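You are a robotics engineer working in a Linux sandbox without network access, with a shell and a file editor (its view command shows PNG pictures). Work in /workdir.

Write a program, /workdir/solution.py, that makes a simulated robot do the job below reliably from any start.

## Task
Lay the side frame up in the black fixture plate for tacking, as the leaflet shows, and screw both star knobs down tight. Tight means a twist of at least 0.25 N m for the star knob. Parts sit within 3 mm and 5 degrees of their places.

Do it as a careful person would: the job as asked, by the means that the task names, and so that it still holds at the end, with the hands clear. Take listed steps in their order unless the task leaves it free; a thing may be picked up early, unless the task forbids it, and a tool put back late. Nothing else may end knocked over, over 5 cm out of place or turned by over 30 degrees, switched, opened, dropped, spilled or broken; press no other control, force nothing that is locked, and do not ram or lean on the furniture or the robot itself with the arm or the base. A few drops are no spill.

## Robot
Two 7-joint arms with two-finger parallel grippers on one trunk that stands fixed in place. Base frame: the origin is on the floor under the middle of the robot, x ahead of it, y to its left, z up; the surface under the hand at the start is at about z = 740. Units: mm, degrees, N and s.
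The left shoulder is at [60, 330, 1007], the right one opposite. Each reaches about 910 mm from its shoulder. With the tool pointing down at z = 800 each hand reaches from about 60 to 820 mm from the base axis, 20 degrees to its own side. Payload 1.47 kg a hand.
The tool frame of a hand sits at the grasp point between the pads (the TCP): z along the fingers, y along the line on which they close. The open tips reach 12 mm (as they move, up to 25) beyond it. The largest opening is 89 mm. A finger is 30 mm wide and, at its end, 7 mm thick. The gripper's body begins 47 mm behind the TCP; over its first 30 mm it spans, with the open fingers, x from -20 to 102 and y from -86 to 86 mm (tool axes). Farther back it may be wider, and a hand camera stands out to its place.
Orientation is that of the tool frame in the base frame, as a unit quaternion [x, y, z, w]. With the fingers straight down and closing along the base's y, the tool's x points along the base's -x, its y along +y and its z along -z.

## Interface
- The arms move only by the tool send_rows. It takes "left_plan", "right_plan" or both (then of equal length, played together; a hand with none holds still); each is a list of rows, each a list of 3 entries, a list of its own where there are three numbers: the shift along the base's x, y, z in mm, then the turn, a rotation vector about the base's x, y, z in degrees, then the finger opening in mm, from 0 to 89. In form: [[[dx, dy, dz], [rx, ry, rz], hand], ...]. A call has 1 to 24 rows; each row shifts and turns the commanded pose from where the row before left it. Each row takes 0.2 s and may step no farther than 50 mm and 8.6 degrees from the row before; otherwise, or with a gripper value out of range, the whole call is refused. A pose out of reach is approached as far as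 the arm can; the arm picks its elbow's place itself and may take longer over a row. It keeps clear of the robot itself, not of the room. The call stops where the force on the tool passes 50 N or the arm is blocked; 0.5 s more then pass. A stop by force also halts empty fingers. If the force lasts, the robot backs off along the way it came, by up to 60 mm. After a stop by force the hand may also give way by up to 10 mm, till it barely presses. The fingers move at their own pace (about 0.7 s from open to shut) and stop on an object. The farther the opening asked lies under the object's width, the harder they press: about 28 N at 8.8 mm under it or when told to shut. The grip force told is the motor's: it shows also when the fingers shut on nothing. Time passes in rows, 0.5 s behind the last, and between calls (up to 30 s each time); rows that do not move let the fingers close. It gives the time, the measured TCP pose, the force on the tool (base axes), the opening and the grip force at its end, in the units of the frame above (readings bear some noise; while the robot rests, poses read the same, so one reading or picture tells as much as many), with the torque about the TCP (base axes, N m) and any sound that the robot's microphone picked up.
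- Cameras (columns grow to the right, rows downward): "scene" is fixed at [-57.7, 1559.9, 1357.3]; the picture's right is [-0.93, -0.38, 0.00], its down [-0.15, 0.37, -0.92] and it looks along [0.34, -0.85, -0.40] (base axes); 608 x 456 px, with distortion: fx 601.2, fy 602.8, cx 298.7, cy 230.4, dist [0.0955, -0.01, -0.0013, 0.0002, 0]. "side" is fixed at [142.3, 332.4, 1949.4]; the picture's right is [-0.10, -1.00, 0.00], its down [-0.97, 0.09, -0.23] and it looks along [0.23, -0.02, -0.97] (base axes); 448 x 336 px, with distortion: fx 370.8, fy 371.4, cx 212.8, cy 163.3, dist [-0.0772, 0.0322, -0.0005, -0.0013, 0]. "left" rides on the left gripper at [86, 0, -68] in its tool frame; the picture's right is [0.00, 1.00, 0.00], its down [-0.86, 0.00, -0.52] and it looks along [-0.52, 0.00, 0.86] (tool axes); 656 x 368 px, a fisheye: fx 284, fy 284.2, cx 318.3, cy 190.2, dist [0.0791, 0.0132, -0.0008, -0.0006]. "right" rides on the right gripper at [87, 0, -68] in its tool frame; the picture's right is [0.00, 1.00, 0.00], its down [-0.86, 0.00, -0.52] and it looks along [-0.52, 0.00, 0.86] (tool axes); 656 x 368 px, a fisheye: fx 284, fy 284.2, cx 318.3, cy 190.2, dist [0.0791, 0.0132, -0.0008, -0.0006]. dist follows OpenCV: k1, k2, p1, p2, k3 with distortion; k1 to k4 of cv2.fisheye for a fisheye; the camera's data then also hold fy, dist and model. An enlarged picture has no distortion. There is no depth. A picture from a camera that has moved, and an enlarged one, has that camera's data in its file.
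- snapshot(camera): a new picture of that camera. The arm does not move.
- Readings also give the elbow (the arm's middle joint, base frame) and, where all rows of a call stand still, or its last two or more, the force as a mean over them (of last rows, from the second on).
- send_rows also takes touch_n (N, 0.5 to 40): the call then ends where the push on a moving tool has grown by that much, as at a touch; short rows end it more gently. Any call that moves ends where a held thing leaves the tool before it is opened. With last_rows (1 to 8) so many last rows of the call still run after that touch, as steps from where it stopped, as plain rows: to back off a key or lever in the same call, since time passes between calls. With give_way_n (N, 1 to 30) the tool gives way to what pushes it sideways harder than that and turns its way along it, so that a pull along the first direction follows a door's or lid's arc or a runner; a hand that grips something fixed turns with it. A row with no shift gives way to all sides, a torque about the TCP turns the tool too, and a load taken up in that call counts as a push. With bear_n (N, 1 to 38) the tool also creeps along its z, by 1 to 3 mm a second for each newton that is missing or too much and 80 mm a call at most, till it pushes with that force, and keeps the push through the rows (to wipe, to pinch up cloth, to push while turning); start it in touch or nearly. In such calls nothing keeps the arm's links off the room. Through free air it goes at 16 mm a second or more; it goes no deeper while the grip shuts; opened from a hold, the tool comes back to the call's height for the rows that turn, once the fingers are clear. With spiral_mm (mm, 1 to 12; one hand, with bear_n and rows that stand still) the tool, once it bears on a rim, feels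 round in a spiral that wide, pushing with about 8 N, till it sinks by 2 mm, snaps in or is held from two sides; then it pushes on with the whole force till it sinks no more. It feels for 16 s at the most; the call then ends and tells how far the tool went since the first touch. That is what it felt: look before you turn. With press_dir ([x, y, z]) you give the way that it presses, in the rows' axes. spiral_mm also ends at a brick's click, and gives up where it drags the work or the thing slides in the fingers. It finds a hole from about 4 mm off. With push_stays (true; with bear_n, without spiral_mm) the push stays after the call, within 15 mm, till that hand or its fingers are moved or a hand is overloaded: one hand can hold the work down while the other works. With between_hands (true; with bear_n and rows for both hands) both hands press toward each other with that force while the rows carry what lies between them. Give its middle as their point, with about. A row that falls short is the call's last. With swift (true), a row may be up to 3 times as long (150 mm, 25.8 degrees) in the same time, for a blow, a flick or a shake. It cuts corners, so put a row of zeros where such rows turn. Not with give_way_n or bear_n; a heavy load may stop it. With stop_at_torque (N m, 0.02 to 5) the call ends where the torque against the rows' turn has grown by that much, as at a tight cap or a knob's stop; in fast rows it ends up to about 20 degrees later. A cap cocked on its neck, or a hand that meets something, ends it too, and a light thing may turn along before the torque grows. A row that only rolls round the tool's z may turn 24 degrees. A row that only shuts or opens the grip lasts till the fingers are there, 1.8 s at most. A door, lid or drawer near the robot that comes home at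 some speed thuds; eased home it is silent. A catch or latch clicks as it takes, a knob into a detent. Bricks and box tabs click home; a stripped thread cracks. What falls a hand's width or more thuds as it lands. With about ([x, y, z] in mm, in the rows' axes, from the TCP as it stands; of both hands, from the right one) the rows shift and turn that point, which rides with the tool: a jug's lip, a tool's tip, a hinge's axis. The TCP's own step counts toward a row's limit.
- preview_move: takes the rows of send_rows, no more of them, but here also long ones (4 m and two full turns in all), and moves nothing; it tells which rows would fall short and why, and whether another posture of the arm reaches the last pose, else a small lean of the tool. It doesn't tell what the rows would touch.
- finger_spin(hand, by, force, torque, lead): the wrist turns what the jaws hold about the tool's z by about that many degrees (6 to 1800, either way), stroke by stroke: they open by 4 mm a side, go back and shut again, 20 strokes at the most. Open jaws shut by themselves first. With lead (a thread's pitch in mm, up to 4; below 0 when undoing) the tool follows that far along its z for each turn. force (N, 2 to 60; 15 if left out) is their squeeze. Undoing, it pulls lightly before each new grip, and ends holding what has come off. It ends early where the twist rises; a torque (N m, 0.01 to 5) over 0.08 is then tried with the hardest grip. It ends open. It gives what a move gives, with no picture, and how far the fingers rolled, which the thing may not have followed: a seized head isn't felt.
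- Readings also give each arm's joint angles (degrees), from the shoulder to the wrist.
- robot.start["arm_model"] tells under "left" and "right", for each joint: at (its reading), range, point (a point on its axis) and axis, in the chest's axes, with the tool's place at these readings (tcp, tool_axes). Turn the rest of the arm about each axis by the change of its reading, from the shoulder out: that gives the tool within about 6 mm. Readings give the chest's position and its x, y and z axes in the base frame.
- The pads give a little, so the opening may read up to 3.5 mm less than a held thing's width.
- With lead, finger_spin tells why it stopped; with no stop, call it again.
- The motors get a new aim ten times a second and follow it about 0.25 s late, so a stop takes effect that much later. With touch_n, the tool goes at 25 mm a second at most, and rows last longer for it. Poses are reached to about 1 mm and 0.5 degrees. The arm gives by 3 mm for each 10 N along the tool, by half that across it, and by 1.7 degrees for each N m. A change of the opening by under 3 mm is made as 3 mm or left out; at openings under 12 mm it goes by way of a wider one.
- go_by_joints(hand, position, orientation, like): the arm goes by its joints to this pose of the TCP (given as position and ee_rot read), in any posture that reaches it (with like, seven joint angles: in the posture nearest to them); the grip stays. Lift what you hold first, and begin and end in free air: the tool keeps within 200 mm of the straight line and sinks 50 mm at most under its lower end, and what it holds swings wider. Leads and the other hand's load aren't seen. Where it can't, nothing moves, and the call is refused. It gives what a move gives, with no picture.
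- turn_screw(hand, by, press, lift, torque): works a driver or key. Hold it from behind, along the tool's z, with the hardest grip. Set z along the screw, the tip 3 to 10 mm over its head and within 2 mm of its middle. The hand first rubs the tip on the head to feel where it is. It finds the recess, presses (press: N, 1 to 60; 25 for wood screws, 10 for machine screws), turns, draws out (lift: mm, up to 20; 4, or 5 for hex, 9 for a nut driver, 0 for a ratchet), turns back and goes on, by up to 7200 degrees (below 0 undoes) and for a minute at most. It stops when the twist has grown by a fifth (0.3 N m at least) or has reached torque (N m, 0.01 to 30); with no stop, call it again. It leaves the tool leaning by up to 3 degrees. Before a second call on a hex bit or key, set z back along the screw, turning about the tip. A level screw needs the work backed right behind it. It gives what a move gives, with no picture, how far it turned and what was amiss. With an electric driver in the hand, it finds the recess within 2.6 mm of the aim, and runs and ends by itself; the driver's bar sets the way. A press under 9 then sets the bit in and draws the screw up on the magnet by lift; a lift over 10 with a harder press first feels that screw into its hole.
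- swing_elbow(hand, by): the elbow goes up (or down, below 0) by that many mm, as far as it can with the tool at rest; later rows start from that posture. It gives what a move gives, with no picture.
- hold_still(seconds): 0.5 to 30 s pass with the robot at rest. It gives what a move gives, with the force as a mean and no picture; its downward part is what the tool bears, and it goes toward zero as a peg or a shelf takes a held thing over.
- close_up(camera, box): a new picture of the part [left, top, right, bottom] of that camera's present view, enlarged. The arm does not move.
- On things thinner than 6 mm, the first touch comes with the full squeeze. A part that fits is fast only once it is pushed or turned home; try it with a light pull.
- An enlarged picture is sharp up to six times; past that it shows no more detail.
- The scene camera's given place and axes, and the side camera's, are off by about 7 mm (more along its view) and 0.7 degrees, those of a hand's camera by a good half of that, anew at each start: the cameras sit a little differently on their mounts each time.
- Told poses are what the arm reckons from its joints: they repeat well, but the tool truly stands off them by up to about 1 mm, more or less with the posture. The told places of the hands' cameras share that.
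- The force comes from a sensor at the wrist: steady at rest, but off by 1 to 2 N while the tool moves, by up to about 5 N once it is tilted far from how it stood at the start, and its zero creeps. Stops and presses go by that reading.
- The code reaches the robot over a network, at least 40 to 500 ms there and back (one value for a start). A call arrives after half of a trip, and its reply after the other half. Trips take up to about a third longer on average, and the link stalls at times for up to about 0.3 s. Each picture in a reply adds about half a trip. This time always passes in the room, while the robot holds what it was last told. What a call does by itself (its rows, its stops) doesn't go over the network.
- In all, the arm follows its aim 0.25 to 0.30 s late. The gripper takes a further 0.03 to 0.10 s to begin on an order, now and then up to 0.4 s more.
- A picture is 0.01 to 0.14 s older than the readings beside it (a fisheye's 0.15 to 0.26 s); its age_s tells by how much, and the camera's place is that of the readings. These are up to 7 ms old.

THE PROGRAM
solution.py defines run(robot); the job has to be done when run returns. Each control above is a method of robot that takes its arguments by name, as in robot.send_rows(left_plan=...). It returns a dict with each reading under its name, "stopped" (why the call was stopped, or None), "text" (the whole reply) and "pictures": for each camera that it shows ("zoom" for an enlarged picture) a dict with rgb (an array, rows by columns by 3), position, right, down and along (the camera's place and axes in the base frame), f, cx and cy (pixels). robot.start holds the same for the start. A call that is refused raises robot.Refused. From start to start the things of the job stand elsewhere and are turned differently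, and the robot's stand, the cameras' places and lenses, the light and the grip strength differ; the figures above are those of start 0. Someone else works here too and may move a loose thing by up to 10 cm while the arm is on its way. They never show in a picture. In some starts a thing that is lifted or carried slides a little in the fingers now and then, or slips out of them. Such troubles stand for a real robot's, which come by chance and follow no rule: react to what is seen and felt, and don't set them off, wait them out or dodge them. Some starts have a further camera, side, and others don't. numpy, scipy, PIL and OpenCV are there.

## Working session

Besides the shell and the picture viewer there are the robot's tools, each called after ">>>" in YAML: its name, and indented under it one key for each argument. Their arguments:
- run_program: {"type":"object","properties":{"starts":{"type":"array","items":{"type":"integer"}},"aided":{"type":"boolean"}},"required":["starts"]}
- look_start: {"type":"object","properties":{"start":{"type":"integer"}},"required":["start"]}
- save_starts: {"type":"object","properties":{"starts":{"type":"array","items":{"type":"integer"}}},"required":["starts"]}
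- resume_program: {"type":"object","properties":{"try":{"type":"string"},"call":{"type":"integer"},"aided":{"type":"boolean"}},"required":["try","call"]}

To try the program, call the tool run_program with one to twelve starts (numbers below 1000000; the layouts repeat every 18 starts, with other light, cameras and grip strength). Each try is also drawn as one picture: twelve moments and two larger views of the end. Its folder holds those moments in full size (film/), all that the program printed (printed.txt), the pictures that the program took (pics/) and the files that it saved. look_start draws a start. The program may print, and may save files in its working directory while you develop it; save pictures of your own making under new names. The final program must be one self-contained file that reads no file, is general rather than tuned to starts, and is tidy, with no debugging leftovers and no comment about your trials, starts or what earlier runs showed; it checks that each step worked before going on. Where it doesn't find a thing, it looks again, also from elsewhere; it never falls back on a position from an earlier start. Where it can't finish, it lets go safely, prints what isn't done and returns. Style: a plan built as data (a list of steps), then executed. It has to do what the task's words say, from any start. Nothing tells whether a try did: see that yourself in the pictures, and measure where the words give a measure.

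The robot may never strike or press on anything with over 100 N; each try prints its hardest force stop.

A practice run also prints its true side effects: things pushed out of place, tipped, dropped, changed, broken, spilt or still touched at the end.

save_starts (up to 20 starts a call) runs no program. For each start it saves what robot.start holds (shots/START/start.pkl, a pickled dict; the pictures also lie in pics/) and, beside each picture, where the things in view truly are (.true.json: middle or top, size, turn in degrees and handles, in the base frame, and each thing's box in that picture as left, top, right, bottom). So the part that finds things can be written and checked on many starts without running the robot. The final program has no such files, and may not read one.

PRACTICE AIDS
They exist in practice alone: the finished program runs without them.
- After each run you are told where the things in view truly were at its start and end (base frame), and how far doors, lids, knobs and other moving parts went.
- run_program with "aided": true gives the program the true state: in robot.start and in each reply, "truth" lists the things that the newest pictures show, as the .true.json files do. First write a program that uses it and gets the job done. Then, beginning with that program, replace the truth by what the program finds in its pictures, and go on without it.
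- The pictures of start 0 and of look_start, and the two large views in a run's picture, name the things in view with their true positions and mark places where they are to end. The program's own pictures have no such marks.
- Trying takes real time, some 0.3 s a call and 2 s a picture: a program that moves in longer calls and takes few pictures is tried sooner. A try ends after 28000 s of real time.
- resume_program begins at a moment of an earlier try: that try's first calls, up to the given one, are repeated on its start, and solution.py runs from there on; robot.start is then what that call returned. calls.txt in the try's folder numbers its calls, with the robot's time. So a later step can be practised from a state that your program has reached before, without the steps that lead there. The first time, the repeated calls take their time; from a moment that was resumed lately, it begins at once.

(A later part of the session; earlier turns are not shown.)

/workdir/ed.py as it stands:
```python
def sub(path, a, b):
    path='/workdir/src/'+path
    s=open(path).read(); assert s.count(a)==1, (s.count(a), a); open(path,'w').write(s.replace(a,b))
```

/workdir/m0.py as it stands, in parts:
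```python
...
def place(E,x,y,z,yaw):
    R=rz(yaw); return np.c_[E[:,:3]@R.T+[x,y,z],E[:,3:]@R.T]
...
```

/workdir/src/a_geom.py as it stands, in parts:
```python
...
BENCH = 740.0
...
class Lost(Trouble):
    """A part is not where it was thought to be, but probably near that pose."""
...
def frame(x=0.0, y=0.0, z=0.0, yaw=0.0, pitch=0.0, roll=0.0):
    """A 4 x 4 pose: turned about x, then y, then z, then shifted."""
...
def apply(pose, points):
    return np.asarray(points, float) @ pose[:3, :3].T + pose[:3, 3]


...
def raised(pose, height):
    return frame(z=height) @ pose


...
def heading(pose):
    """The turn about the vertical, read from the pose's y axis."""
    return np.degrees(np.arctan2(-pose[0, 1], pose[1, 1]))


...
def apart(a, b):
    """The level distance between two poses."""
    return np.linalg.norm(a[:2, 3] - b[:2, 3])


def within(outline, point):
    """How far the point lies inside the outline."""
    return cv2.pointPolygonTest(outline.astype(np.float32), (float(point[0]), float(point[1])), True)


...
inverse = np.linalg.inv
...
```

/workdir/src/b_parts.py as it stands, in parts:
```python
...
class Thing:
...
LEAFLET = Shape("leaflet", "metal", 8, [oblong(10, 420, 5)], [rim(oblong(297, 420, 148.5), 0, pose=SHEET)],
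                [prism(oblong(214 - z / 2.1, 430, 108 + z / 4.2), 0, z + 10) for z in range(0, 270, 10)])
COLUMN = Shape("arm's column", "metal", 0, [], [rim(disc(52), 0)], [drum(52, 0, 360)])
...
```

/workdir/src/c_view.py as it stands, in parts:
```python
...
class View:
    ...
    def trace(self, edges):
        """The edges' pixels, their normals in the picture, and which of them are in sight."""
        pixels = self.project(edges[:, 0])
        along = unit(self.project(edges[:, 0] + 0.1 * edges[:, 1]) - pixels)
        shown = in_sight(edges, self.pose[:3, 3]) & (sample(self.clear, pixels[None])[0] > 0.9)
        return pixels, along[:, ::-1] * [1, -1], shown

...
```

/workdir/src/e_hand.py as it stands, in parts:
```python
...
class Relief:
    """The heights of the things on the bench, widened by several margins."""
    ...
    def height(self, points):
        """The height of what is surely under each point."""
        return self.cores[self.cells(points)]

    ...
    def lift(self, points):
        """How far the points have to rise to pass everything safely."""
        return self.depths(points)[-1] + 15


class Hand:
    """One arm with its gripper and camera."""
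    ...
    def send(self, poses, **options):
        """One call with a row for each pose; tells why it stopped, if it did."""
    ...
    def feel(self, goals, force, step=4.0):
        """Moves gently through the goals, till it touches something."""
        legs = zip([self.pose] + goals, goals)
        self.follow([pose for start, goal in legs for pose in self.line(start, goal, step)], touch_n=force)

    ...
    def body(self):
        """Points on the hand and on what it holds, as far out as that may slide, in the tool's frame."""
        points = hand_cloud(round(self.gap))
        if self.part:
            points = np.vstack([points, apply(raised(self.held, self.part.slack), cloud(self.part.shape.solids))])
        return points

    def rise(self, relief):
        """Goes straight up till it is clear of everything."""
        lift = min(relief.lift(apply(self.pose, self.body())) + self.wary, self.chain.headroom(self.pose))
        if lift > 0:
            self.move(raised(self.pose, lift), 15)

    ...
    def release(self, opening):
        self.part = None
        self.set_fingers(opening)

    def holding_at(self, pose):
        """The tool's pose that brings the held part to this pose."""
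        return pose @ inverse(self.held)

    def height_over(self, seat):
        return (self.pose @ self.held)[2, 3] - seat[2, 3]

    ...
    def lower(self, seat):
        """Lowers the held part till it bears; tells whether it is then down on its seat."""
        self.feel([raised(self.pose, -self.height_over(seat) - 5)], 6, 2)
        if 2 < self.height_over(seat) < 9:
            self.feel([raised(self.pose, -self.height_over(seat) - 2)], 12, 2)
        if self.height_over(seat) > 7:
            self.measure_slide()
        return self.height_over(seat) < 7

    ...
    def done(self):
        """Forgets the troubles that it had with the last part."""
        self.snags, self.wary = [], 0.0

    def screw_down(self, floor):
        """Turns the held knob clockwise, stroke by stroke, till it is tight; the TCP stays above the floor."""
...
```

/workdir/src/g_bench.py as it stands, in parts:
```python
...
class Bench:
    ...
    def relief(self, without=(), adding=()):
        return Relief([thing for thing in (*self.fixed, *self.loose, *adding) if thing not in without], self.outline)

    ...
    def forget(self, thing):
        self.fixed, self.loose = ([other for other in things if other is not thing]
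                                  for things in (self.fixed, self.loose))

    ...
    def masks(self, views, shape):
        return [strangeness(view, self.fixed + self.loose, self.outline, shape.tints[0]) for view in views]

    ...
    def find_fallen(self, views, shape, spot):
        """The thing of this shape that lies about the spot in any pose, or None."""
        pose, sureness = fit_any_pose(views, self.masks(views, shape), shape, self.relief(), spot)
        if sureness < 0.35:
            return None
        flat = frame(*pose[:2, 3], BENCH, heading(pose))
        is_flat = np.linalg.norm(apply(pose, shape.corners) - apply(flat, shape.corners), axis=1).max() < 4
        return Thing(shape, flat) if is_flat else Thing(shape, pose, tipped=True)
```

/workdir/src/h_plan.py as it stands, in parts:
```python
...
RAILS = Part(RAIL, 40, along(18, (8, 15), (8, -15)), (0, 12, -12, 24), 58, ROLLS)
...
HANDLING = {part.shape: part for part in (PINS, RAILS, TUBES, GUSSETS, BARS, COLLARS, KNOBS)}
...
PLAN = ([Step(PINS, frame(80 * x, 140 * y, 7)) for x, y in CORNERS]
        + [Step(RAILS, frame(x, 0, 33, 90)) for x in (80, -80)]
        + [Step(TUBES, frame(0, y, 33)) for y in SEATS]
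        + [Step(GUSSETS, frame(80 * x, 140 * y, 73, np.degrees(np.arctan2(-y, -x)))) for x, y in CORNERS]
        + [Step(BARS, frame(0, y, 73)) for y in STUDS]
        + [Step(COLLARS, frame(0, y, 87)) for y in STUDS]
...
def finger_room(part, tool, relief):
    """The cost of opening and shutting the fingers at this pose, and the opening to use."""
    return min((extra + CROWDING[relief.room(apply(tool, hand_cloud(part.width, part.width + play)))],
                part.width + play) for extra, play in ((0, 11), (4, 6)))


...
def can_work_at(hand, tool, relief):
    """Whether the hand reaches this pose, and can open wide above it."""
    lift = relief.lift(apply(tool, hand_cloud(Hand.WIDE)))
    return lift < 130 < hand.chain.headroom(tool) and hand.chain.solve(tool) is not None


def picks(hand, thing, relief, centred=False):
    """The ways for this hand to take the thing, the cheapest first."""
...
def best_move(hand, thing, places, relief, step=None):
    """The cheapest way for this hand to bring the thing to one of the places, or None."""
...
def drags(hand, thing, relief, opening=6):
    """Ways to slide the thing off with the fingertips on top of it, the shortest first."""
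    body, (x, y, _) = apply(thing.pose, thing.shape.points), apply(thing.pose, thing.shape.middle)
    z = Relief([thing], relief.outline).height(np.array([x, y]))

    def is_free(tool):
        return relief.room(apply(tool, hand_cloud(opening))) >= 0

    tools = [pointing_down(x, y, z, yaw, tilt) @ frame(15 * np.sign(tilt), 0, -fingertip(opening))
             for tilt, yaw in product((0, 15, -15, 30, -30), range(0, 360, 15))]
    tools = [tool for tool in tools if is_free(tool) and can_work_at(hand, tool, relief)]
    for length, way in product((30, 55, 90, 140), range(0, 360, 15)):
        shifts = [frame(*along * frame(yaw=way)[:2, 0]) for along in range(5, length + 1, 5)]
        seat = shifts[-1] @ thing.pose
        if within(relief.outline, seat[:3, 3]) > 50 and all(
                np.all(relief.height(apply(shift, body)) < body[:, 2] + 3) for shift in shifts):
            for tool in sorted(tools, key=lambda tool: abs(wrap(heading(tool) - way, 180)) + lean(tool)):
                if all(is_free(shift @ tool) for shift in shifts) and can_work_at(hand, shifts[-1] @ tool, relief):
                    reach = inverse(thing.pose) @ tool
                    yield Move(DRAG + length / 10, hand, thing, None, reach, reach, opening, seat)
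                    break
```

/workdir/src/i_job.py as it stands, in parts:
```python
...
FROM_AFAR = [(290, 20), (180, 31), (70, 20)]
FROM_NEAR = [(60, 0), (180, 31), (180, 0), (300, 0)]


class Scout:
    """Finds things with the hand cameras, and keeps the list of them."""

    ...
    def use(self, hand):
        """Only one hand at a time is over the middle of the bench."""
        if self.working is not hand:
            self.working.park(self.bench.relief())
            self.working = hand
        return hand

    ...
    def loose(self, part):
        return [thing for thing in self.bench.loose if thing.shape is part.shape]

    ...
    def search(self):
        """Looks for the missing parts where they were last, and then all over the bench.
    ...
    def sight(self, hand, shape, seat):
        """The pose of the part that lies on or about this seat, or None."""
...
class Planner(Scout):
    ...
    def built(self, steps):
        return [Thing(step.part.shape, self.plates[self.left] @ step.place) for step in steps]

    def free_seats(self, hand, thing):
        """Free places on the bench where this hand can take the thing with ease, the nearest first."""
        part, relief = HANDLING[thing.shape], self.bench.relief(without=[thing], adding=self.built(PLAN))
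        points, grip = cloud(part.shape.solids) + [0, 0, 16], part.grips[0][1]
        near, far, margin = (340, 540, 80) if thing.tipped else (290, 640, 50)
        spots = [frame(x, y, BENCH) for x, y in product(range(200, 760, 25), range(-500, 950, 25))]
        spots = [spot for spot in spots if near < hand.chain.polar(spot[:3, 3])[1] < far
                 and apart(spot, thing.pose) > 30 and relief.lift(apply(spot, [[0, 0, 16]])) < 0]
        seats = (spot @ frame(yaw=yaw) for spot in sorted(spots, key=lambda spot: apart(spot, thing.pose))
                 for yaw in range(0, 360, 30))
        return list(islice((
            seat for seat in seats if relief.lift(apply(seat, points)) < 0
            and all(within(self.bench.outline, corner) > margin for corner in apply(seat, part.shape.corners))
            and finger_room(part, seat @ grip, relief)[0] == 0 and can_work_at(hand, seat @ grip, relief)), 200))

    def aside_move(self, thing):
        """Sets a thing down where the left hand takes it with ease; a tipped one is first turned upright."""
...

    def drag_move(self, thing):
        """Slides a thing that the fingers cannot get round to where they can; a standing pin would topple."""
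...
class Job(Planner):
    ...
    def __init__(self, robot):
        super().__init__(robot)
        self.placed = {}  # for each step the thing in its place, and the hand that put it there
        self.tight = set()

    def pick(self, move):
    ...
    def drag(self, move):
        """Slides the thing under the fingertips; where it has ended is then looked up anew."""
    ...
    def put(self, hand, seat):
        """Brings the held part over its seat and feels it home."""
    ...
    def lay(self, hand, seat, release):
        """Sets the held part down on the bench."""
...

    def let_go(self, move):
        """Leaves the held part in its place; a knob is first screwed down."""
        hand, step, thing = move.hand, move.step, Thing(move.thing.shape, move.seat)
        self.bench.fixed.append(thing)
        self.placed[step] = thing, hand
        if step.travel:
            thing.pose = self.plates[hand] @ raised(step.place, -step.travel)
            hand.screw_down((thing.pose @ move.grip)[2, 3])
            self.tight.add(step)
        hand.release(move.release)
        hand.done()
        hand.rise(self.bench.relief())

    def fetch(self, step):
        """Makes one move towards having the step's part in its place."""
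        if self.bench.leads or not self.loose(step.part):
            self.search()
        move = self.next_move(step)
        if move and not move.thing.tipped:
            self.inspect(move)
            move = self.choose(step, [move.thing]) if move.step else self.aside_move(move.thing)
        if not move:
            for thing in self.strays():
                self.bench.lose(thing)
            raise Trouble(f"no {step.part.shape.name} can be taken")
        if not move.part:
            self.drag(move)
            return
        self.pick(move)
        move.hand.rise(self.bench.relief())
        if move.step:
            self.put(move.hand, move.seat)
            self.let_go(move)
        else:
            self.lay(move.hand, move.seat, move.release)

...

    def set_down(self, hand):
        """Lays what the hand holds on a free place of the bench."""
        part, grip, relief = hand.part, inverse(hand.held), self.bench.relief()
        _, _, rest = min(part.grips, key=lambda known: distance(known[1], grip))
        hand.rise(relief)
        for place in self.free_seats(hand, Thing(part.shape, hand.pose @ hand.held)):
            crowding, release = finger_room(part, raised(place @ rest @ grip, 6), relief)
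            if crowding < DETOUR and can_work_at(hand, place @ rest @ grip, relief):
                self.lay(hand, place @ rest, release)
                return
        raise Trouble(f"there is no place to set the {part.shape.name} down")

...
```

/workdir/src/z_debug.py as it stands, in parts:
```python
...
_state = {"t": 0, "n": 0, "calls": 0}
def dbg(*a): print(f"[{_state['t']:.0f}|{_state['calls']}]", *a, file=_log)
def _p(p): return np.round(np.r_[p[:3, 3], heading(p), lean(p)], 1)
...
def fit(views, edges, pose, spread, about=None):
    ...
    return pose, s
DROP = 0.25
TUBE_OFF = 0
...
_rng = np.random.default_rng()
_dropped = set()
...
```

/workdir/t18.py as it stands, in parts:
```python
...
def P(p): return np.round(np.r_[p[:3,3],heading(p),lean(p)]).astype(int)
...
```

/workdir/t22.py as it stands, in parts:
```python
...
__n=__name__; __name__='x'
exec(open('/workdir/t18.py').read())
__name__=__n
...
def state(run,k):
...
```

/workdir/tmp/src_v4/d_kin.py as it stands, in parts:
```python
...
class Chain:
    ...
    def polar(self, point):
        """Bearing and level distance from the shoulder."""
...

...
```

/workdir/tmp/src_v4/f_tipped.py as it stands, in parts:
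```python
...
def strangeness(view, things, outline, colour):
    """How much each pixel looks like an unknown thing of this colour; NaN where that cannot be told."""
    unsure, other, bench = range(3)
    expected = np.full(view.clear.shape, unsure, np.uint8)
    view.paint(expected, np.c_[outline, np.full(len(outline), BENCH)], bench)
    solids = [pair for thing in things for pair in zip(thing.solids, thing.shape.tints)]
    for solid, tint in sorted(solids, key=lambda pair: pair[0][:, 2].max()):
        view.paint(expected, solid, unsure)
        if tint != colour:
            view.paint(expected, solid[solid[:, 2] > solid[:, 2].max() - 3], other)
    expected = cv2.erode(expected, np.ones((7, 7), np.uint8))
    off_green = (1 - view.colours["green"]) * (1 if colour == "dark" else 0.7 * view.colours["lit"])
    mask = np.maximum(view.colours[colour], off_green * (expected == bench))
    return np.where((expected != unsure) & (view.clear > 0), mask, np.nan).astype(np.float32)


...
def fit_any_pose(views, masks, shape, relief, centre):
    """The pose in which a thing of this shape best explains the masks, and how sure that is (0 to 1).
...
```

```bash
cd /workdir && cat > tmp/e1.py <<'EOF'
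import sys; sys.path.insert(0,'/workdir')
from ed import sub
sub('h_plan.py','''    z = Relief([thing], relief.outline).height(np.array([x, y]))
''','''    z = body[np.argsort(np.linalg.norm(body[:, :2] - [x, y], axis=1))[:16], 2].max()
''')
sub('b_parts.py','''0, z + 10) for z in range(0, 270, 10)])''','''0, z + 10) for z in range(0, 270, 10)],
                tints=("any",) * 27)''')
sub('f_tipped.py','if tint != colour:','if tint not in (colour, "any"):')
sub('g_bench.py','''        pose, sureness = fit_any_pose(views, self.masks(views, shape), shape, self.relief(), spot)
''','''        masks, relief = self.masks(views, shape), self.relief()
        pose, sureness = max((fit_any_pose(views, masks, shape, relief, spot) for _ in range(2)), key=lambda fit: fit[1])
''')
sub('i_job.py','''        near, far, margin = (340, 540, 80) if thing.tipped else (290, 640, 50)
        spots = [frame(x, y, BENCH) for x, y in product(range(200, 760, 25), range(-500, 950, 25))]
        spots = [spot for spot in spots if near < hand.chain.polar(spot[:3, 3])[1] < far
                 and apart(spot, thing.pose) > 30 and relief.lift(apply(spot, [[0, 0, 16]])) < 0]
        seats = (spot @ frame(yaw=yaw) for spot in sorted(spots, key=lambda spot: apart(spot, thing.pose))
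                 for yaw in range(0, 360, 30))
        return list(islice((
            seat for seat in seats if relief.lift(apply(seat, points)) < 0
            and all(within(self.bench.outline, corner) > margin for corner in apply(seat, part.shape.corners))
            and finger_room(part, seat @ grip, relief)[0] == 0 and can_work_at(hand, seat @ grip, relief)), 200))
''','''        spots = [frame(x, y, BENCH) for x, y in product(range(200, 860, 25), range(-500, 950, 25))]
        spots = sorted((spot for spot in spots if apart(spot, thing.pose) > 30
                        and relief.lift(apply(spot, [[0, 0, 16]])) < 0), key=lambda spot: apart(spot, thing.pose))
        for near, far, margin in ZONES[not thing.tipped:]:
            seats = (spot @ frame(yaw=yaw) for spot in spots if near < hand.chain.polar(spot[:3, 3])[1] < far
                     for yaw in range(0, 360, 15 if part is RAILS else 30))
            seats = list(islice((
                seat for seat in seats if relief.lift(apply(seat, points)) < 0
                and all(within(self.bench.outline, corner) > margin for corner in apply(seat, part.shape.corners))
                and finger_room(part, seat @ grip, relief)[0] == 0 and can_work_at(hand, seat @ grip, relief)), 200))
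            if len(seats) > 10:
                break
        return seats
''')
sub('i_job.py','''FROM_NEAR = [(60, 0), (180, 31), (180, 0), (300, 0)]
''','''FROM_NEAR = [(60, 0), (180, 31), (180, 0), (300, 0)]
# Where parts are set down: least and most distance from the shoulder, least distance from the bench's edges.
# The first zone is for tipped parts, which call for a tilted hand.
ZONES = [(340, 540, 80), (290, 640, 50), (270, 715, 20)]
''')
EOF
python3 tmp/e1.py; cat > t31.py <<'EOF'
__n3=__name__; __name__='x'
exec(open('/workdir/t22.py').read())
j,t=state('022_start51',1); j.bench.loose.append(t); rel=j.bench.relief([t]); print(t.shape.name)
for h in j.hands: print(h.side,len(j.free_seats(h,t)),[(round(m.cost),P(t.pose@m.reach)) for m in islice(picks(h,t,rel),3)])
t0=time.time(); m=j.aside_move(t); print(m and (m.cost,m.part and m.part.width,P(t.pose@m.reach),P(m.seat)),time.time()-t0)
m=j.drag_move(t); print(P(t.pose@m.reach))
EOF
python3 t31.py
```

```text
pin
left 180 [(30, array([ 433,   46,  771, -118,   55])), (34, array([ 424,   29,  771, -118,   45])), (35, array([ 419,   20,  770, -118,   45]))]
right 200 [(61, array([ 438,   55,  768, -118,    5])), (61, array([ 439,   58,  772, -118,    6])), (62, array([ 438,   55,  772, -118,    5]))]
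(np.float64(44.23942240789308), 22, array([ 433,   46,  771, -118,   55]), array([450,  25, 740, -90,   0])) 4.334886074066162
[430  38 779   0   0]
```

```bash
cd /workdir && sed -i "s/'022_start51',1/'022_start51',2/" t31.py && python3 t31.py
```

```text
rail
left 191 [(3, array([605, 478, 811, -77,  11])), (3, array([605, 475, 812, -77,   2])), (3, array([605, 478, 811, 103,  11]))]
right 90 []
(np.float64(18.45241319718603), 40, array([605, 478, 811, -77,  11]), array([575, 625, 740, -75,   0])) 4.160509347915649
[605 474 838 -60   0]
```

```bash
cd /workdir && cat > tmp/e1.py <<'EOF'
import sys; sys.path.insert(0,'/workdir')
from ed import sub
sub('i_job.py','''        part, relief = HANDLING[thing.shape], self.bench.relief(without=[thing], adding=self.built(PLAN))
''','''        part, relief = HANDLING[thing.shape], self.bench.relief(adding=self.built(PLAN))
''')
sub('i_job.py','''        spots = sorted((spot for spot in spots if apart(spot, thing.pose) > 30
                        and relief.lift(apply(spot, [[0, 0, 16]])) < 0), key=lambda spot: apart(spot, thing.pose))
''','''        spots = sorted((spot for spot in spots if relief.lift(apply(spot, [[0, 0, 16]])) < 0),
                       key=lambda spot: apart(spot, thing.pose))
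''')
EOF
python3 tmp/e1.py; python3 t31.py | tail -2;  python3 - <<'EOF'
import re,glob,collections,numpy as np
d=collections.defaultdict(list); f=collections.Counter()
for t in glob.glob('/workdir/runs/02[02]_start*/trace.txt')+glob.glob('/workdir/runs/01[89]_start*/trace.txt'):
    for l in open(t):
        m=re.search(r'LOWER (.*) (True|False) off \[(.*)\]',l)
        if m:
            v=[float(x) for x in m[3].split()]
            if m[2]=='True': d[m[1]].append(v[2])
            else: f[m[1]]+=1
for k,v in d.items(): print(k,len(v),'false',f[k],np.percentile(v,[0,10,50,90]).round(1),sorted(v)[-5:])
EOF
grep -h "slipped out" runs/0{17,18,19,20,22}_start*/trace.txt | grep DRIVE | sed 's/  */ /g; s/\[ /[/g' | cut -c1-110
```

```text
(np.float64(18.820762381940774), 40, array([605, 478, 811, -77,  11]), array([700, 625, 740, -45,   0])) 4.560586929321289
[605 474 838 -60   0]
pin 86 false 4 [-2.8 -0.3  0.   0.4] [0.92, 1.18, 1.3, 2.8, 3.3]
rail 39 false 2 [-0.7 -0.3  0.1  0.5] [0.5, 0.5, 0.61, 3.29, 4.1]
cross tube 57 false 23 [-1.  -0.1  0.2  2.3] [2.91, 2.97, 3.71, 5.6, 6.97]
gusset 75 false 0 [-0.7 -0.2  0.1  0.6] [1.87, 2.18, 3.64, 5.32, 6.69]
clamp bar 36 false 2 [-1.4 -0.3 -0.1  0.3] [0.24, 0.4, 0.7, 2.2, 3.37]
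collar 33 false 4 [-1.3 -0.4 -0.1  0.3] [0.17, 0.3, 0.3, 1.82, 4.05]
star knob 28 false 0 [-1.5 -1.4 -1.1 -0.3] [-0.3, -0.3, -0.2, 0.6, 1.0]
[395|176] DRIVE the rail slipped out of the fingers goal [456.5 693. 838.6 174.3 0.3] n 4 [-42.49 21.84 0. 110
[1035|471] DRIVE the star knob slipped out of the fingers goal [453.5 312.6 903.1 -60. 0. ] n 27 [2.52 -9.66 0
[1240|573] DRIVE the star knob slipped out of the fingers goal [273.8 123. 796. -120. 10. ] n 7 [64.87 16.56 0
[240|120] DRIVE the pin slipped out of the fingers goal [382.5 56.8 901.7 135. 0.1] n 7 [40.21 -4.12 0. 132.96
[519|256] DRIVE the rail slipped out of the fingers goal [474.2 150.6 895.5 90.2 0. ] n 22 [23.42 1.66 0. 127.
[989|417] DRIVE the collar slipped out of the fingers goal [463.5 -86.8 795.8 135. 0.3] n 2 [46.03 32.91 0. 10
[985|428] DRIVE the collar slipped out of the fingers goal [453.2 312.4 898.1 165. 0. ] n 21 [2.56 -9.25 0. 13
[211|101] DRIVE the pin slipped out of the fingers goal [475.3 339.9 849.8 -165.1 0. ] n 29 [-1.39 0.1 0. 138.
[980|384] DRIVE the clamp bar slipped out of the fingers goal [575.7 150.4 802.5 -150. 0. ] n 14 [19.19 26.74 
[265|108] DRIVE the pin slipped out of the fingers goal [575.9 454.7 796.1 90.4 46.9] n 2 [-29.7 41.64 0. 92.7
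[620|318] DRIVE the gusset slipped out of the fingers goal [586.6 498.2 816.6 133. 0.3] n 4 [-17.71 26.12 0. 1
[719|360] DRIVE the gusset slipped out of the fingers goal [387. 356.5 883.2 45. 0. ] n 48 [-4.64 -20.94 0. 15
[276|126] DRIVE the pin slipped out of the fingers goal [372.8 111. 871.2 150. 15. ] n 14 [35.3 -16.81 0. 156.
[469|208] DRIVE the cross tube slipped out of the fingers goal [366.8 -16.2 819.1 -179.7 0.1] n 3 [48.48 11.78
```

```bash
cd /workdir && cat > tmp/e1.py <<'EOF'
import sys; sys.path.insert(0,'/workdir')
from ed import sub
sub('e_hand.py','self.feel([raised(self.pose, -self.height_over(seat) - 2)], 12, 2)','self.feel([raised(self.pose, -self.height_over(seat) - 4)], 16, 2)')
s=open('/workdir/src/i_job.py').read()
a=s.index('    def let_go(self, move):'); b=s.index('    def fetch(self, step):')
s=s[:a]+'''    def seat_of(self, step, hand):
        """Where the step's part is to end, as this hand reckons it."""
        return self.plates[hand] @ raised(step.place, -step.travel)

    def book(self, step, hand):
        """Lists the step's part as being in its place."""
        self.bench.fixed.append(Thing(step.part.shape, self.seat_of(step, hand)))
        self.placed[step] = self.bench.fixed[-1], hand

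    def let_go(self, move):
        """Leaves the held part in its place; a knob is first screwed down."""
        hand, step = move.hand, move.step
        self.book(step, hand)
        if step.travel:
            hand.screw_down((self.seat_of(step, hand) @ move.grip)[2, 3])
        self.home.add(step)
        hand.release(move.release)
        hand.done()
        hand.rise(self.bench.relief())

    def deliver(self, move):
        """Takes the thing and brings it to its seat."""
        hand = move.hand
        self.pick(move)
        hand.rise(self.bench.relief())
        if not move.step:
            self.lay(hand, move.seat, move.release)
            return
        try:
            self.put(hand, move.seat)
        except Lost:
            if apart(hand.pose, move.seat @ move.grip) < 12:  # it may have dropped into its place
                self.book(move.step, hand)
            raise
        self.let_go(move)

'''+s[b:]
a=s.index('        if not move.part:\n'); b=s.index('    def set_down(self, hand):')
s=s[:a]+'''        if move.part:
            self.deliver(move)
        else:
            self.drag(move)

    def check(self, step):
        """Tells whether the part sits in its place; if it lies askew or was not felt home, it is set right."""
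        thing, hand = self.placed[step]
        shape, seat, move = thing.shape, self.seat_of(step, hand), None
        seen = self.sight(self.use(hand), shape, seat)
        if seen is not None:
            turned = abs(heading(inverse(seat) @ seen)) if shape.period > 60 else 0
            if step in self.home and apart(seen, seat) < 2.6 and turned < 3.5:
                return True
            thing.pose = raised(seen, step.travel / 2)
            seat = thing.pose if shape.period <= 60 else seat
            move = len(hand.snags) < 5 and best_move(hand, thing, [seat], self.bench.relief(without=[thing]), step)
        self.home.discard(step)
        if not move:
            self.bench.forget(self.placed.pop(step)[0])
            raise Lost(f"the {shape.name} is not in its place", seat)
        self.pick(move)
        if not step.travel:
            hand.feel([hand.holding_at(seat)], 10, 1)
            hand.lower(seat)
        self.let_go(move)
        return False

'''+s[b:]
s=s.replace('''        self.placed = {}  # for each step the thing in its place, and the hand that put it there
        self.tight = set()
''','''        self.placed = {}   # for each step the thing in its place, and the hand that put it there
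        self.home = set()  # the steps whose part was felt to be down, or tight
''')
open('/workdir/src/i_job.py','w').write(s)
sub('z_debug.py','DROP = 0.25','''DROP = 0.08
DROP2 = 0.35
_lower = Hand.lower
def _lw(h, seat):
    key = ("seat", _state.get("step"))
    if key not in _dropped:
        _dropped.add(key)
        if _rng.random() < DROP2:
            name = h.part.shape.name; h.send([raised(h.pose, _rng.uniform(0, 12)) @ frame(*_rng.normal(size=2) * 0.7)]); h.release(h.part.width + 8)
            dbg("INJECTED at seat", name, _p(h.pose))
            raise Lost(f"the {name} was dropped over its seat for a test", h.pose)
    return _lower(h, seat)
Hand.lower = _lw''')
EOF
python3 tmp/e1.py && ./build.sh
```

```text
1969 /workdir/solution.py
```

>>> run_program:
  starts: [40,41,45,46,47]
  aided: true

```text
start 40: the program ran to its end; ended at 1355 s after 613 calls; force stops 0; side effects: none; picture: runs/023_start40/film.png
truly, at the start (base frame, mm): locating pin middle [641.0, -264.0, 782.0], turned -43.0 degrees; corner gusset middle [421.0, 524.0, 751.0], turned -101.0 degrees; locating pin middle [608.0, -214.0, 782.0], turned 115.0 degrees; corner gusset middle [739.0, 506.0, 751.0], turned 175.0 degrees; locating pin middle [551.0, 34.0, 782.0], turned 95.0 degrees; corner gusset middle [606.0, 513.0, 751.0], turned 61.0 degrees; locating pin middle [732.0, 71.0, 782.0], turned 175.0 degrees; corner gusset middle [410.0, 278.0, 751.0], turned -76.0 degrees; short cross tube middle [450.0, -14.0, 760.0], turned 1.0 degrees; short cross tube middle [488.0, -89.0, 760.0], turned 0.0 degrees; short cross tube middle [519.0, -194.0, 760.0], turned -111.0 degrees; drilled rail middle [569.0, 612.0, 760.0], turned -1.0 degrees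; clamp bar middle [797.0, -103.0, 747.0], turned -50.0 degrees; thrust collar middle [744.0, 292.0, 746.0], turned -99.0 degrees; drilled rail middle [568.0, 731.0, 760.0], turned 6.0 degrees; clamp bar middle [633.0, -89.0, 747.0], turned -88.0 degrees
truly, at the end (base frame, mm): locating pin middle [526.0, 475.0, 782.0], turned -101.0 degrees; corner gusset middle [421.0, 524.0, 751.0], turned -101.0 degrees; locating pin middle [525.0, 390.0, 789.0], turned 137.0 degrees; corner gusset middle [739.0, 506.0, 751.0], turned 175.0 degrees; locating pin middle [685.0, 390.0, 789.0], turned 126.0 degrees; corner gusset middle [606.0, 513.0, 751.0], turned 61.0 degrees; locating pin middle [685.0, 110.0, 789.0], turned 180.0 degrees; corner gusset middle [410.0, 278.0, 751.0], turned -76.0 degrees; short cross tube middle [450.0, -14.0, 760.0], turned 1.0 degrees; short cross tube middle [488.0, -89.0, 760.0], turned 0.0 degrees; short cross tube middle [519.0, -194.0, 760.0], turned -111.0 degrees; drilled rail middle [569.0, 612.0, 760.0], turned -1.0 degrees; clamp bar middle [797.0, -103.0, 747.0], turned -50.0 degrees; thrust collar middle [744.0, 292.0, 746.0], turned -99.0 degrees; drilled rail middle [568.0, 731.0, 760.0], turned 6.0 degrees; clamp bar middle [633.0, -89.0, 747.0], turned -88.0 degrees
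pin (-80, 140): the pin was dropped over its seat for a test
pin (-80, 140): the pin is not in its place
pin (-80, 140): the left hand did not get through: it bears on something
pin (-80, 140): the left hand did not get through: it bears on something
pin (-80, 140): the left hand did not get through: it bears on something
pin (-80, 140): the left hand did not get through: it bears on something
pin (-80, 140): the left hand did not get through: it bears on something
pin (-80, 140): the left hand did not get through: it bears on something
pin (-80, 140): the left hand did not get through: it bears on something
pin (-80, 140): the left hand did not get through: it bears on something
pin (-80, 140): the left hand did not get through: it bears on something
pin (-80, 140): the left hand did not get through: it bears on something
pin (-80, 140): the left hand did not get through: it bears on something
pin (-80, 140): the left hand did not get through: it bears on something
Stopped: too many tries at the pin (-80, 140). Not done: pin (-80, 140), pin (-80, -140), rail (80, 0), rail (-80, 0), cross tube (0, 140), cross tube (0, 0), cross tube (0, -140), gusset (80, 140), gusset (80, -140), gusset (-80, 140), gusset (-80, -140), clamp bar (0, 62), clamp bar (0, -62), collar (0, 62), collar (0, -62), star knob (0, 62), star knob (0, -62)

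start 41: the program ran to its end; ended at 2597 s after 1344 calls; force stops 0; side effects: none; picture: runs/023_start41/film.png
truly, at the start (base frame, mm): locating pin middle [687.0, 105.0, 782.0], turned 22.0 degrees; corner gusset middle [389.0, 350.0, 751.0], turned 10.0 degrees; locating pin middle [383.0, 55.0, 782.0], turned -106.0 degrees; corner gusset middle [508.0, 400.0, 751.0], turned -109.0 degrees; locating pin middle [403.0, -255.0, 782.0], turned -71.0 degrees; corner gusset middle [620.0, 420.0, 751.0], turned -88.0 degrees; locating pin middle [506.0, -146.0, 782.0], turned 171.0 degrees; corner gusset middle [374.0, 136.0, 751.0], turned 169.0 degrees; short cross tube middle [428.0, -384.0, 760.0], turned -119.0 degrees; short cross tube middle [399.0, -97.0, 760.0], turned -4.0 degrees; short cross tube middle [741.0, -332.0, 760.0], turned -177.0 degrees; drilled rail middle [470.0, 508.0, 760.0], turned -3.0 degrees; clamp bar middle [325.0, -245.0, 747.0], turned -93.0 degrees; thrust collar middle [311.0, 301.0, 746.0], turned 113.0 degrees; drilled rail middle [492.0, 600.0, 760.0], turned 178.0 degrees; clamp bar middle [571.0, -220.0, 747.0], turned -91.0 degrees
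truly, at the end (base frame, mm): locating pin middle [475.0, 290.0, 789.0], turned 45.0 degrees; corner gusset middle [615.0, 270.0, 824.0], turned 0.0 degrees; locating pin middle [475.0, 10.0, 789.0], turned 2.0 degrees; corner gusset middle [494.0, 29.0, 824.0], turned 180.0 degrees; locating pin middle [635.0, 10.0, 789.0], turned -45.0 degrees; corner gusset middle [615.0, 30.0, 824.0], turned -90.0 degrees; locating pin middle [635.0, 290.0, 789.0], turned -135.0 degrees; corner gusset middle [495.0, 270.0, 824.0], turned 89.0 degrees; short cross tube middle [556.0, 11.0, 793.0], turned 0.0 degrees; short cross tube middle [555.0, 289.0, 793.0], turned 0.0 degrees; short cross tube middle [556.0, 150.0, 793.0], turned 180.0 degrees; drilled rail middle [635.0, 151.0, 793.0], turned -90.0 degrees; clamp bar middle [555.0, 212.0, 820.0], turned 0.0 degrees; thrust collar middle [555.0, 211.0, 833.0], turned 112.0 degrees; drilled rail middle [475.0, 150.0, 793.0], turned 90.0 degrees; clamp bar middle [554.0, 87.0, 820.0], turned 0.0 degrees
pin (-80, 140): the pin was dropped over its seat for a test
pin (-80, 140): the pin is not in its place
pin (-80, 140): the left hand did not get through: it bears on something
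pin (-80, 140): the left hand did not get through: it bears on something
pin (-80, -140): the pin was dropped for a test
pin (-80, -140): the pin was dropped over its seat for a test
rail (80, 0): the rail was dropped over its seat for a test
cross tube (0, 140): the cross tube was dropped over its seat for a test
cross tube (0, 140): the cross tube is not in its place
cross tube (0, 140): something near the cross tube has been moved
cross tube (0, -140): the cross tube was dropped over its seat for a test
gusset (80, -140): the gusset was dropped over its seat for a test
gusset (-80, -140): no gusset can be taken
gusset (-80, -140): the gusset was dropped over its seat for a test
clamp bar (0, 62): the clamp bar was dropped for a test
clamp bar (0, 62): the clamp bar was dropped over its seat for a test
clamp bar (0, 62): the clamp bar is not in its place
collar (0, -62): the collar was dropped over its seat for a test
star knob (0, 62): the star knob was dropped for a test

start 45: the program ran to its end; ended at 4284 s after 2156 calls; force stops 0; side effects: none; picture: runs/023_start45/film.png
truly, at the start (base frame, mm): locating pin middle [685.0, -74.0, 782.0], turned -112.0 degrees; corner gusset middle [324.0, 416.0, 751.0], turned 110.0 degrees; locating pin middle [655.0, -262.0, 782.0], turned 173.0 degrees; corner gusset middle [452.0, 417.0, 751.0], turned 25.0 degrees; locating pin middle [665.0, 48.0, 782.0], turned -159.0 degrees; corner gusset middle [595.0, 411.0, 751.0], turned 105.0 degrees; locating pin middle [660.0, -153.0, 782.0], turned -48.0 degrees; corner gusset middle [321.0, 198.0, 751.0], turned -33.0 degrees; short cross tube middle [358.0, -52.0, 760.0], turned 103.0 degrees; short cross tube middle [339.0, -179.0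, 760.0], turned -23.0 degrees; short cross tube middle [346.0, -320.0, 760.0], turned -149.0 degrees; drilled rail middle [420.0, 534.0, 760.0], turned -5.0 degrees; clamp bar middle [444.0, -140.0, 747.0], turned -82.0 degrees; thrust collar middle [261.0, 312.0, 746.0], turned -172.0 degrees; drilled rail middle [607.0, 665.0, 760.0], turned 178.0 degrees; clamp bar middle [520.0, -208.0, 747.0], turned -84.0 degrees
truly, at the end (base frame, mm): locating pin middle [585.0, 11.0, 789.0], turned -110.0 degrees; corner gusset middle [445.0, 271.0, 824.0], turned 90.0 degrees; locating pin middle [425.0, 10.0, 789.0], turned -20.0 degrees; corner gusset middle [566.0, 270.0, 824.0], turned 0.0 degrees; locating pin middle [585.0, 290.0, 789.0], turned -143.0 degrees; corner gusset middle [445.0, 30.0, 824.0], turned -180.0 degrees; locating pin middle [425.0, 290.0, 789.0], turned 15.0 degrees; corner gusset middle [564.0, 30.0, 824.0], turned -90.0 degrees; short cross tube middle [506.0, 151.0, 793.0], turned -180.0 degrees; short cross tube middle [506.0, 291.0, 793.0], turned 0.0 degrees; short cross tube middle [505.0, 10.0, 793.0], turned 180.0 degrees; drilled rail middle [424.0, 150.0, 793.0], turned -90.0 degrees; clamp bar middle [504.0, 213.0, 820.0], turned 0.0 degrees; thrust collar middle [505.0, 88.0, 833.0], turned 173.0 degrees; drilled rail middle [585.0, 150.0, 793.0], turned 90.0 degrees; clamp bar middle [505.0, 88.0, 820.0], turned 0.0 degrees
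pin (-80, 140): the pin was dropped over its seat for a test
pin (-80, 140): the pin is not in its place
pin (-80, -140): the pin was dropped over its seat for a test
rail (-80, 0): the rail was dropped over its seat for a test
gusset (80, 140): the gusset was dropped over its seat for a test
collar (0, 62): the collar was dropped over its seat for a test
star knob (0, -62): the fingers did not shut on the star knob
star knob (0, -62): the star knob is not in its place
star knob (0, -62): the fingers did not shut on the star knob
star knob (0, -62): no star knob can be taken
star knob (0, -62): no star knob can be taken
star knob (0, -62): no star knob can be taken
star knob (0, -62): the fingers did not shut on the star knob
star knob (0, -62): the fingers did not shut on the star knob
star knob (0, -62): no star knob can be taken
star knob (0, -62): the fingers did not shut on the star knob
star knob (0, -62): the fingers did not shut on the star knob
star knob (0, -62): the fingers did not shut on the star knob
star knob (0, -62): the fingers did not shut on the star knob
star knob (0, -62): the fingers did not shut on the star knob
Stopped: too many tries at the star knob (0, -62). Not done: star knob (0, -62), gusset (80, 140), gusset (80, -140), gusset (-80, 140), gusset (-80, -140)

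start 46: the program ran to its end; ended at 2017 s after 942 calls; force stops 0; side effects: none; picture: runs/023_start46/film.png
truly, at the start (base frame, mm): locating pin middle [421.0, -11.0, 782.0], turned 36.0 degrees; corner gusset middle [264.0, 480.0, 751.0], turned -91.0 degrees; locating pin middle [212.0, -148.0, 782.0], turned 69.0 degrees; corner gusset middle [419.0, 434.0, 751.0], turned 7.0 degrees; locating pin middle [589.0, -4.0, 782.0], turned 25.0 degrees; corner gusset middle [550.0, 460.0, 751.0], turned 126.0 degrees; locating pin middle [654.0, -102.0, 782.0], turned 53.0 degrees; corner gusset middle [289.0, 234.0, 751.0], turned 10.0 degrees; short cross tube middle [269.0, -35.0, 760.0], turned -176.0 degrees; short cross tube middle [312.0, -113.0, 760.0], turned -6.0 degrees; short cross tube middle [366.0, -213.0, 760.0], turned -8.0 degrees; drilled rail middle [430.0, 592.0, 760.0], turned -10.0 degrees; clamp bar middle [377.0, -291.0, 747.0], turned -168.0 degrees; thrust collar middle [281.0, 148.0, 746.0], turned -109.0 degrees; drilled rail middle [377.0, 726.0, 760.0], turned -14.0 degrees; clamp bar middle [479.0, -140.0, 747.0], turned -90.0 degrees
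truly, at the end (base frame, mm): locating pin middle [535.0, 341.0, 789.0], turned 77.0 degrees; corner gusset middle [394.0, 321.0, 824.0], turned 91.0 degrees; locating pin middle [375.0, 340.0, 789.0], turned 162.0 degrees; corner gusset middle [516.0, 320.0, 824.0], turned 0.0 degrees; locating pin middle [535.0, 61.0, 789.0], turned 18.0 degrees; corner gusset middle [516.0, 80.0, 824.0], turned -90.0 degrees; locating pin middle [375.0, 61.0, 789.0], turned -45.0 degrees; corner gusset middle [394.0, 81.0, 824.0], turned -180.0 degrees; short cross tube middle [455.0, 61.0, 793.0], turned -180.0 degrees; short cross tube middle [456.0, 201.0, 793.0], turned 0.0 degrees; short cross tube middle [456.0, 340.0, 793.0], turned 0.0 degrees; drilled rail middle [536.0, 201.0, 793.0], turned -90.0 degrees; clamp bar middle [456.0, 262.0, 820.0], turned -180.0 degrees; thrust collar middle [456.0, 138.0, 833.0], turned -93.0 degrees; drilled rail middle [375.0, 201.0, 793.0], turned -90.0 degrees; clamp bar middle [455.0, 138.0, 820.0], turned 0.0 degrees
pin (-80, 140): the pin was dropped over its seat for a test
pin (-80, 140): the pin is not in its place
pin (-80, -140): the pin was dropped over its seat for a test
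pin (-80, -140): the pin is not in its place
cross tube (0, -140): the cross tube was dropped over its seat for a test
gusset (-80, 140): the fingers met something on their way to the gusset
gusset (-80, 140): the gusset was dropped over its seat for a test
gusset (-80, 140): the gusset is not in its place
star knob (0, 62): the star knob was dropped over its seat for a test
star knob (0, 62): the star knob is not in its place

start 47: the program ran to its end; ended at 1607 s after 852 calls; force stops 0; side effects: none; picture: runs/023_start47/film.png
truly, at the start (base frame, mm): locating pin middle [349.0, -265.0, 782.0], turned 64.0 degrees; corner gusset middle [294.0, 447.0, 751.0], turned 178.0 degrees; locating pin middle [603.0, -29.0, 782.0], turned 31.0 degrees; corner gusset middle [429.0, 438.0, 751.0], turned -117.0 degrees; locating pin middle [622.0, -102.0, 782.0], turned -84.0 degrees; corner gusset middle [676.0, 329.0, 751.0], turned -94.0 degrees; locating pin middle [584.0, 40.0, 782.0], turned 17.0 degrees; corner gusset middle [258.0, 113.0, 751.0], turned -5.0 degrees; short cross tube middle [304.0, -111.0, 760.0], turned 4.0 degrees; short cross tube middle [315.0, -177.0, 760.0], turned -6.0 degrees; short cross tube middle [349.0, -378.0, 760.0], turned 115.0 degrees; drilled rail middle [395.0, 535.0, 760.0], turned 3.0 degrees; clamp bar middle [636.0, -334.0, 747.0], turned 169.0 degrees; thrust collar middle [257.0, 272.0, 746.0], turned -1.0 degrees; drilled rail middle [383.0, 655.0, 760.0], turned -169.0 degrees; clamp bar middle [440.0, -240.0, 747.0], turned -86.0 degrees
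truly, at the end (base frame, mm): locating pin middle [535.0, 10.0, 789.0], turned 94.0 degrees; corner gusset middle [396.0, 270.0, 824.0], turned 90.0 degrees; locating pin middle [535.0, 290.0, 789.0], turned 61.0 degrees; corner gusset middle [516.0, 30.0, 824.0], turned -90.0 degrees; locating pin middle [375.0, 10.0, 789.0], turned -101.0 degrees; corner gusset middle [395.0, 30.0, 824.0], turned 180.0 degrees; locating pin middle [375.0, 290.0, 789.0], turned -147.0 degrees; corner gusset middle [516.0, 269.0, 824.0], turned 0.0 degrees; short cross tube middle [454.0, 9.0, 793.0], turned 0.0 degrees; short cross tube middle [455.0, 290.0, 793.0], turned 0.0 degrees; short cross tube middle [456.0, 150.0, 793.0], turned -179.0 degrees; drilled rail middle [536.0, 150.0, 793.0], turned -90.0 degrees; clamp bar middle [456.0, 87.0, 820.0], turned -180.0 degrees; thrust collar middle [455.0, 87.0, 833.0], turned -80.0 degrees; drilled rail middle [375.0, 150.0, 793.0], turned 90.0 degrees; clamp bar middle [455.0, 212.0, 820.0], turned 0.0 degrees
pin (-80, 140): the pin was dropped over its seat for a test
pin (-80, 140): the pin is not in its place
gusset (80, 140): the gusset was dropped over its seat for a test
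gusset (80, -140): the gusset was dropped over its seat for a test
gusset (-80, 140): the gusset was dropped over its seat for a test
gusset (-80, -140): the gusset was dropped over its seat for a test
clamp bar (0, -62): the clamp bar was dropped over its seat for a test
clamp bar (0, -62): the clamp bar is not in its place
collar (0, 62): the collar was dropped over its seat for a test
collar (0, -62): the collar was dropped for a test
```

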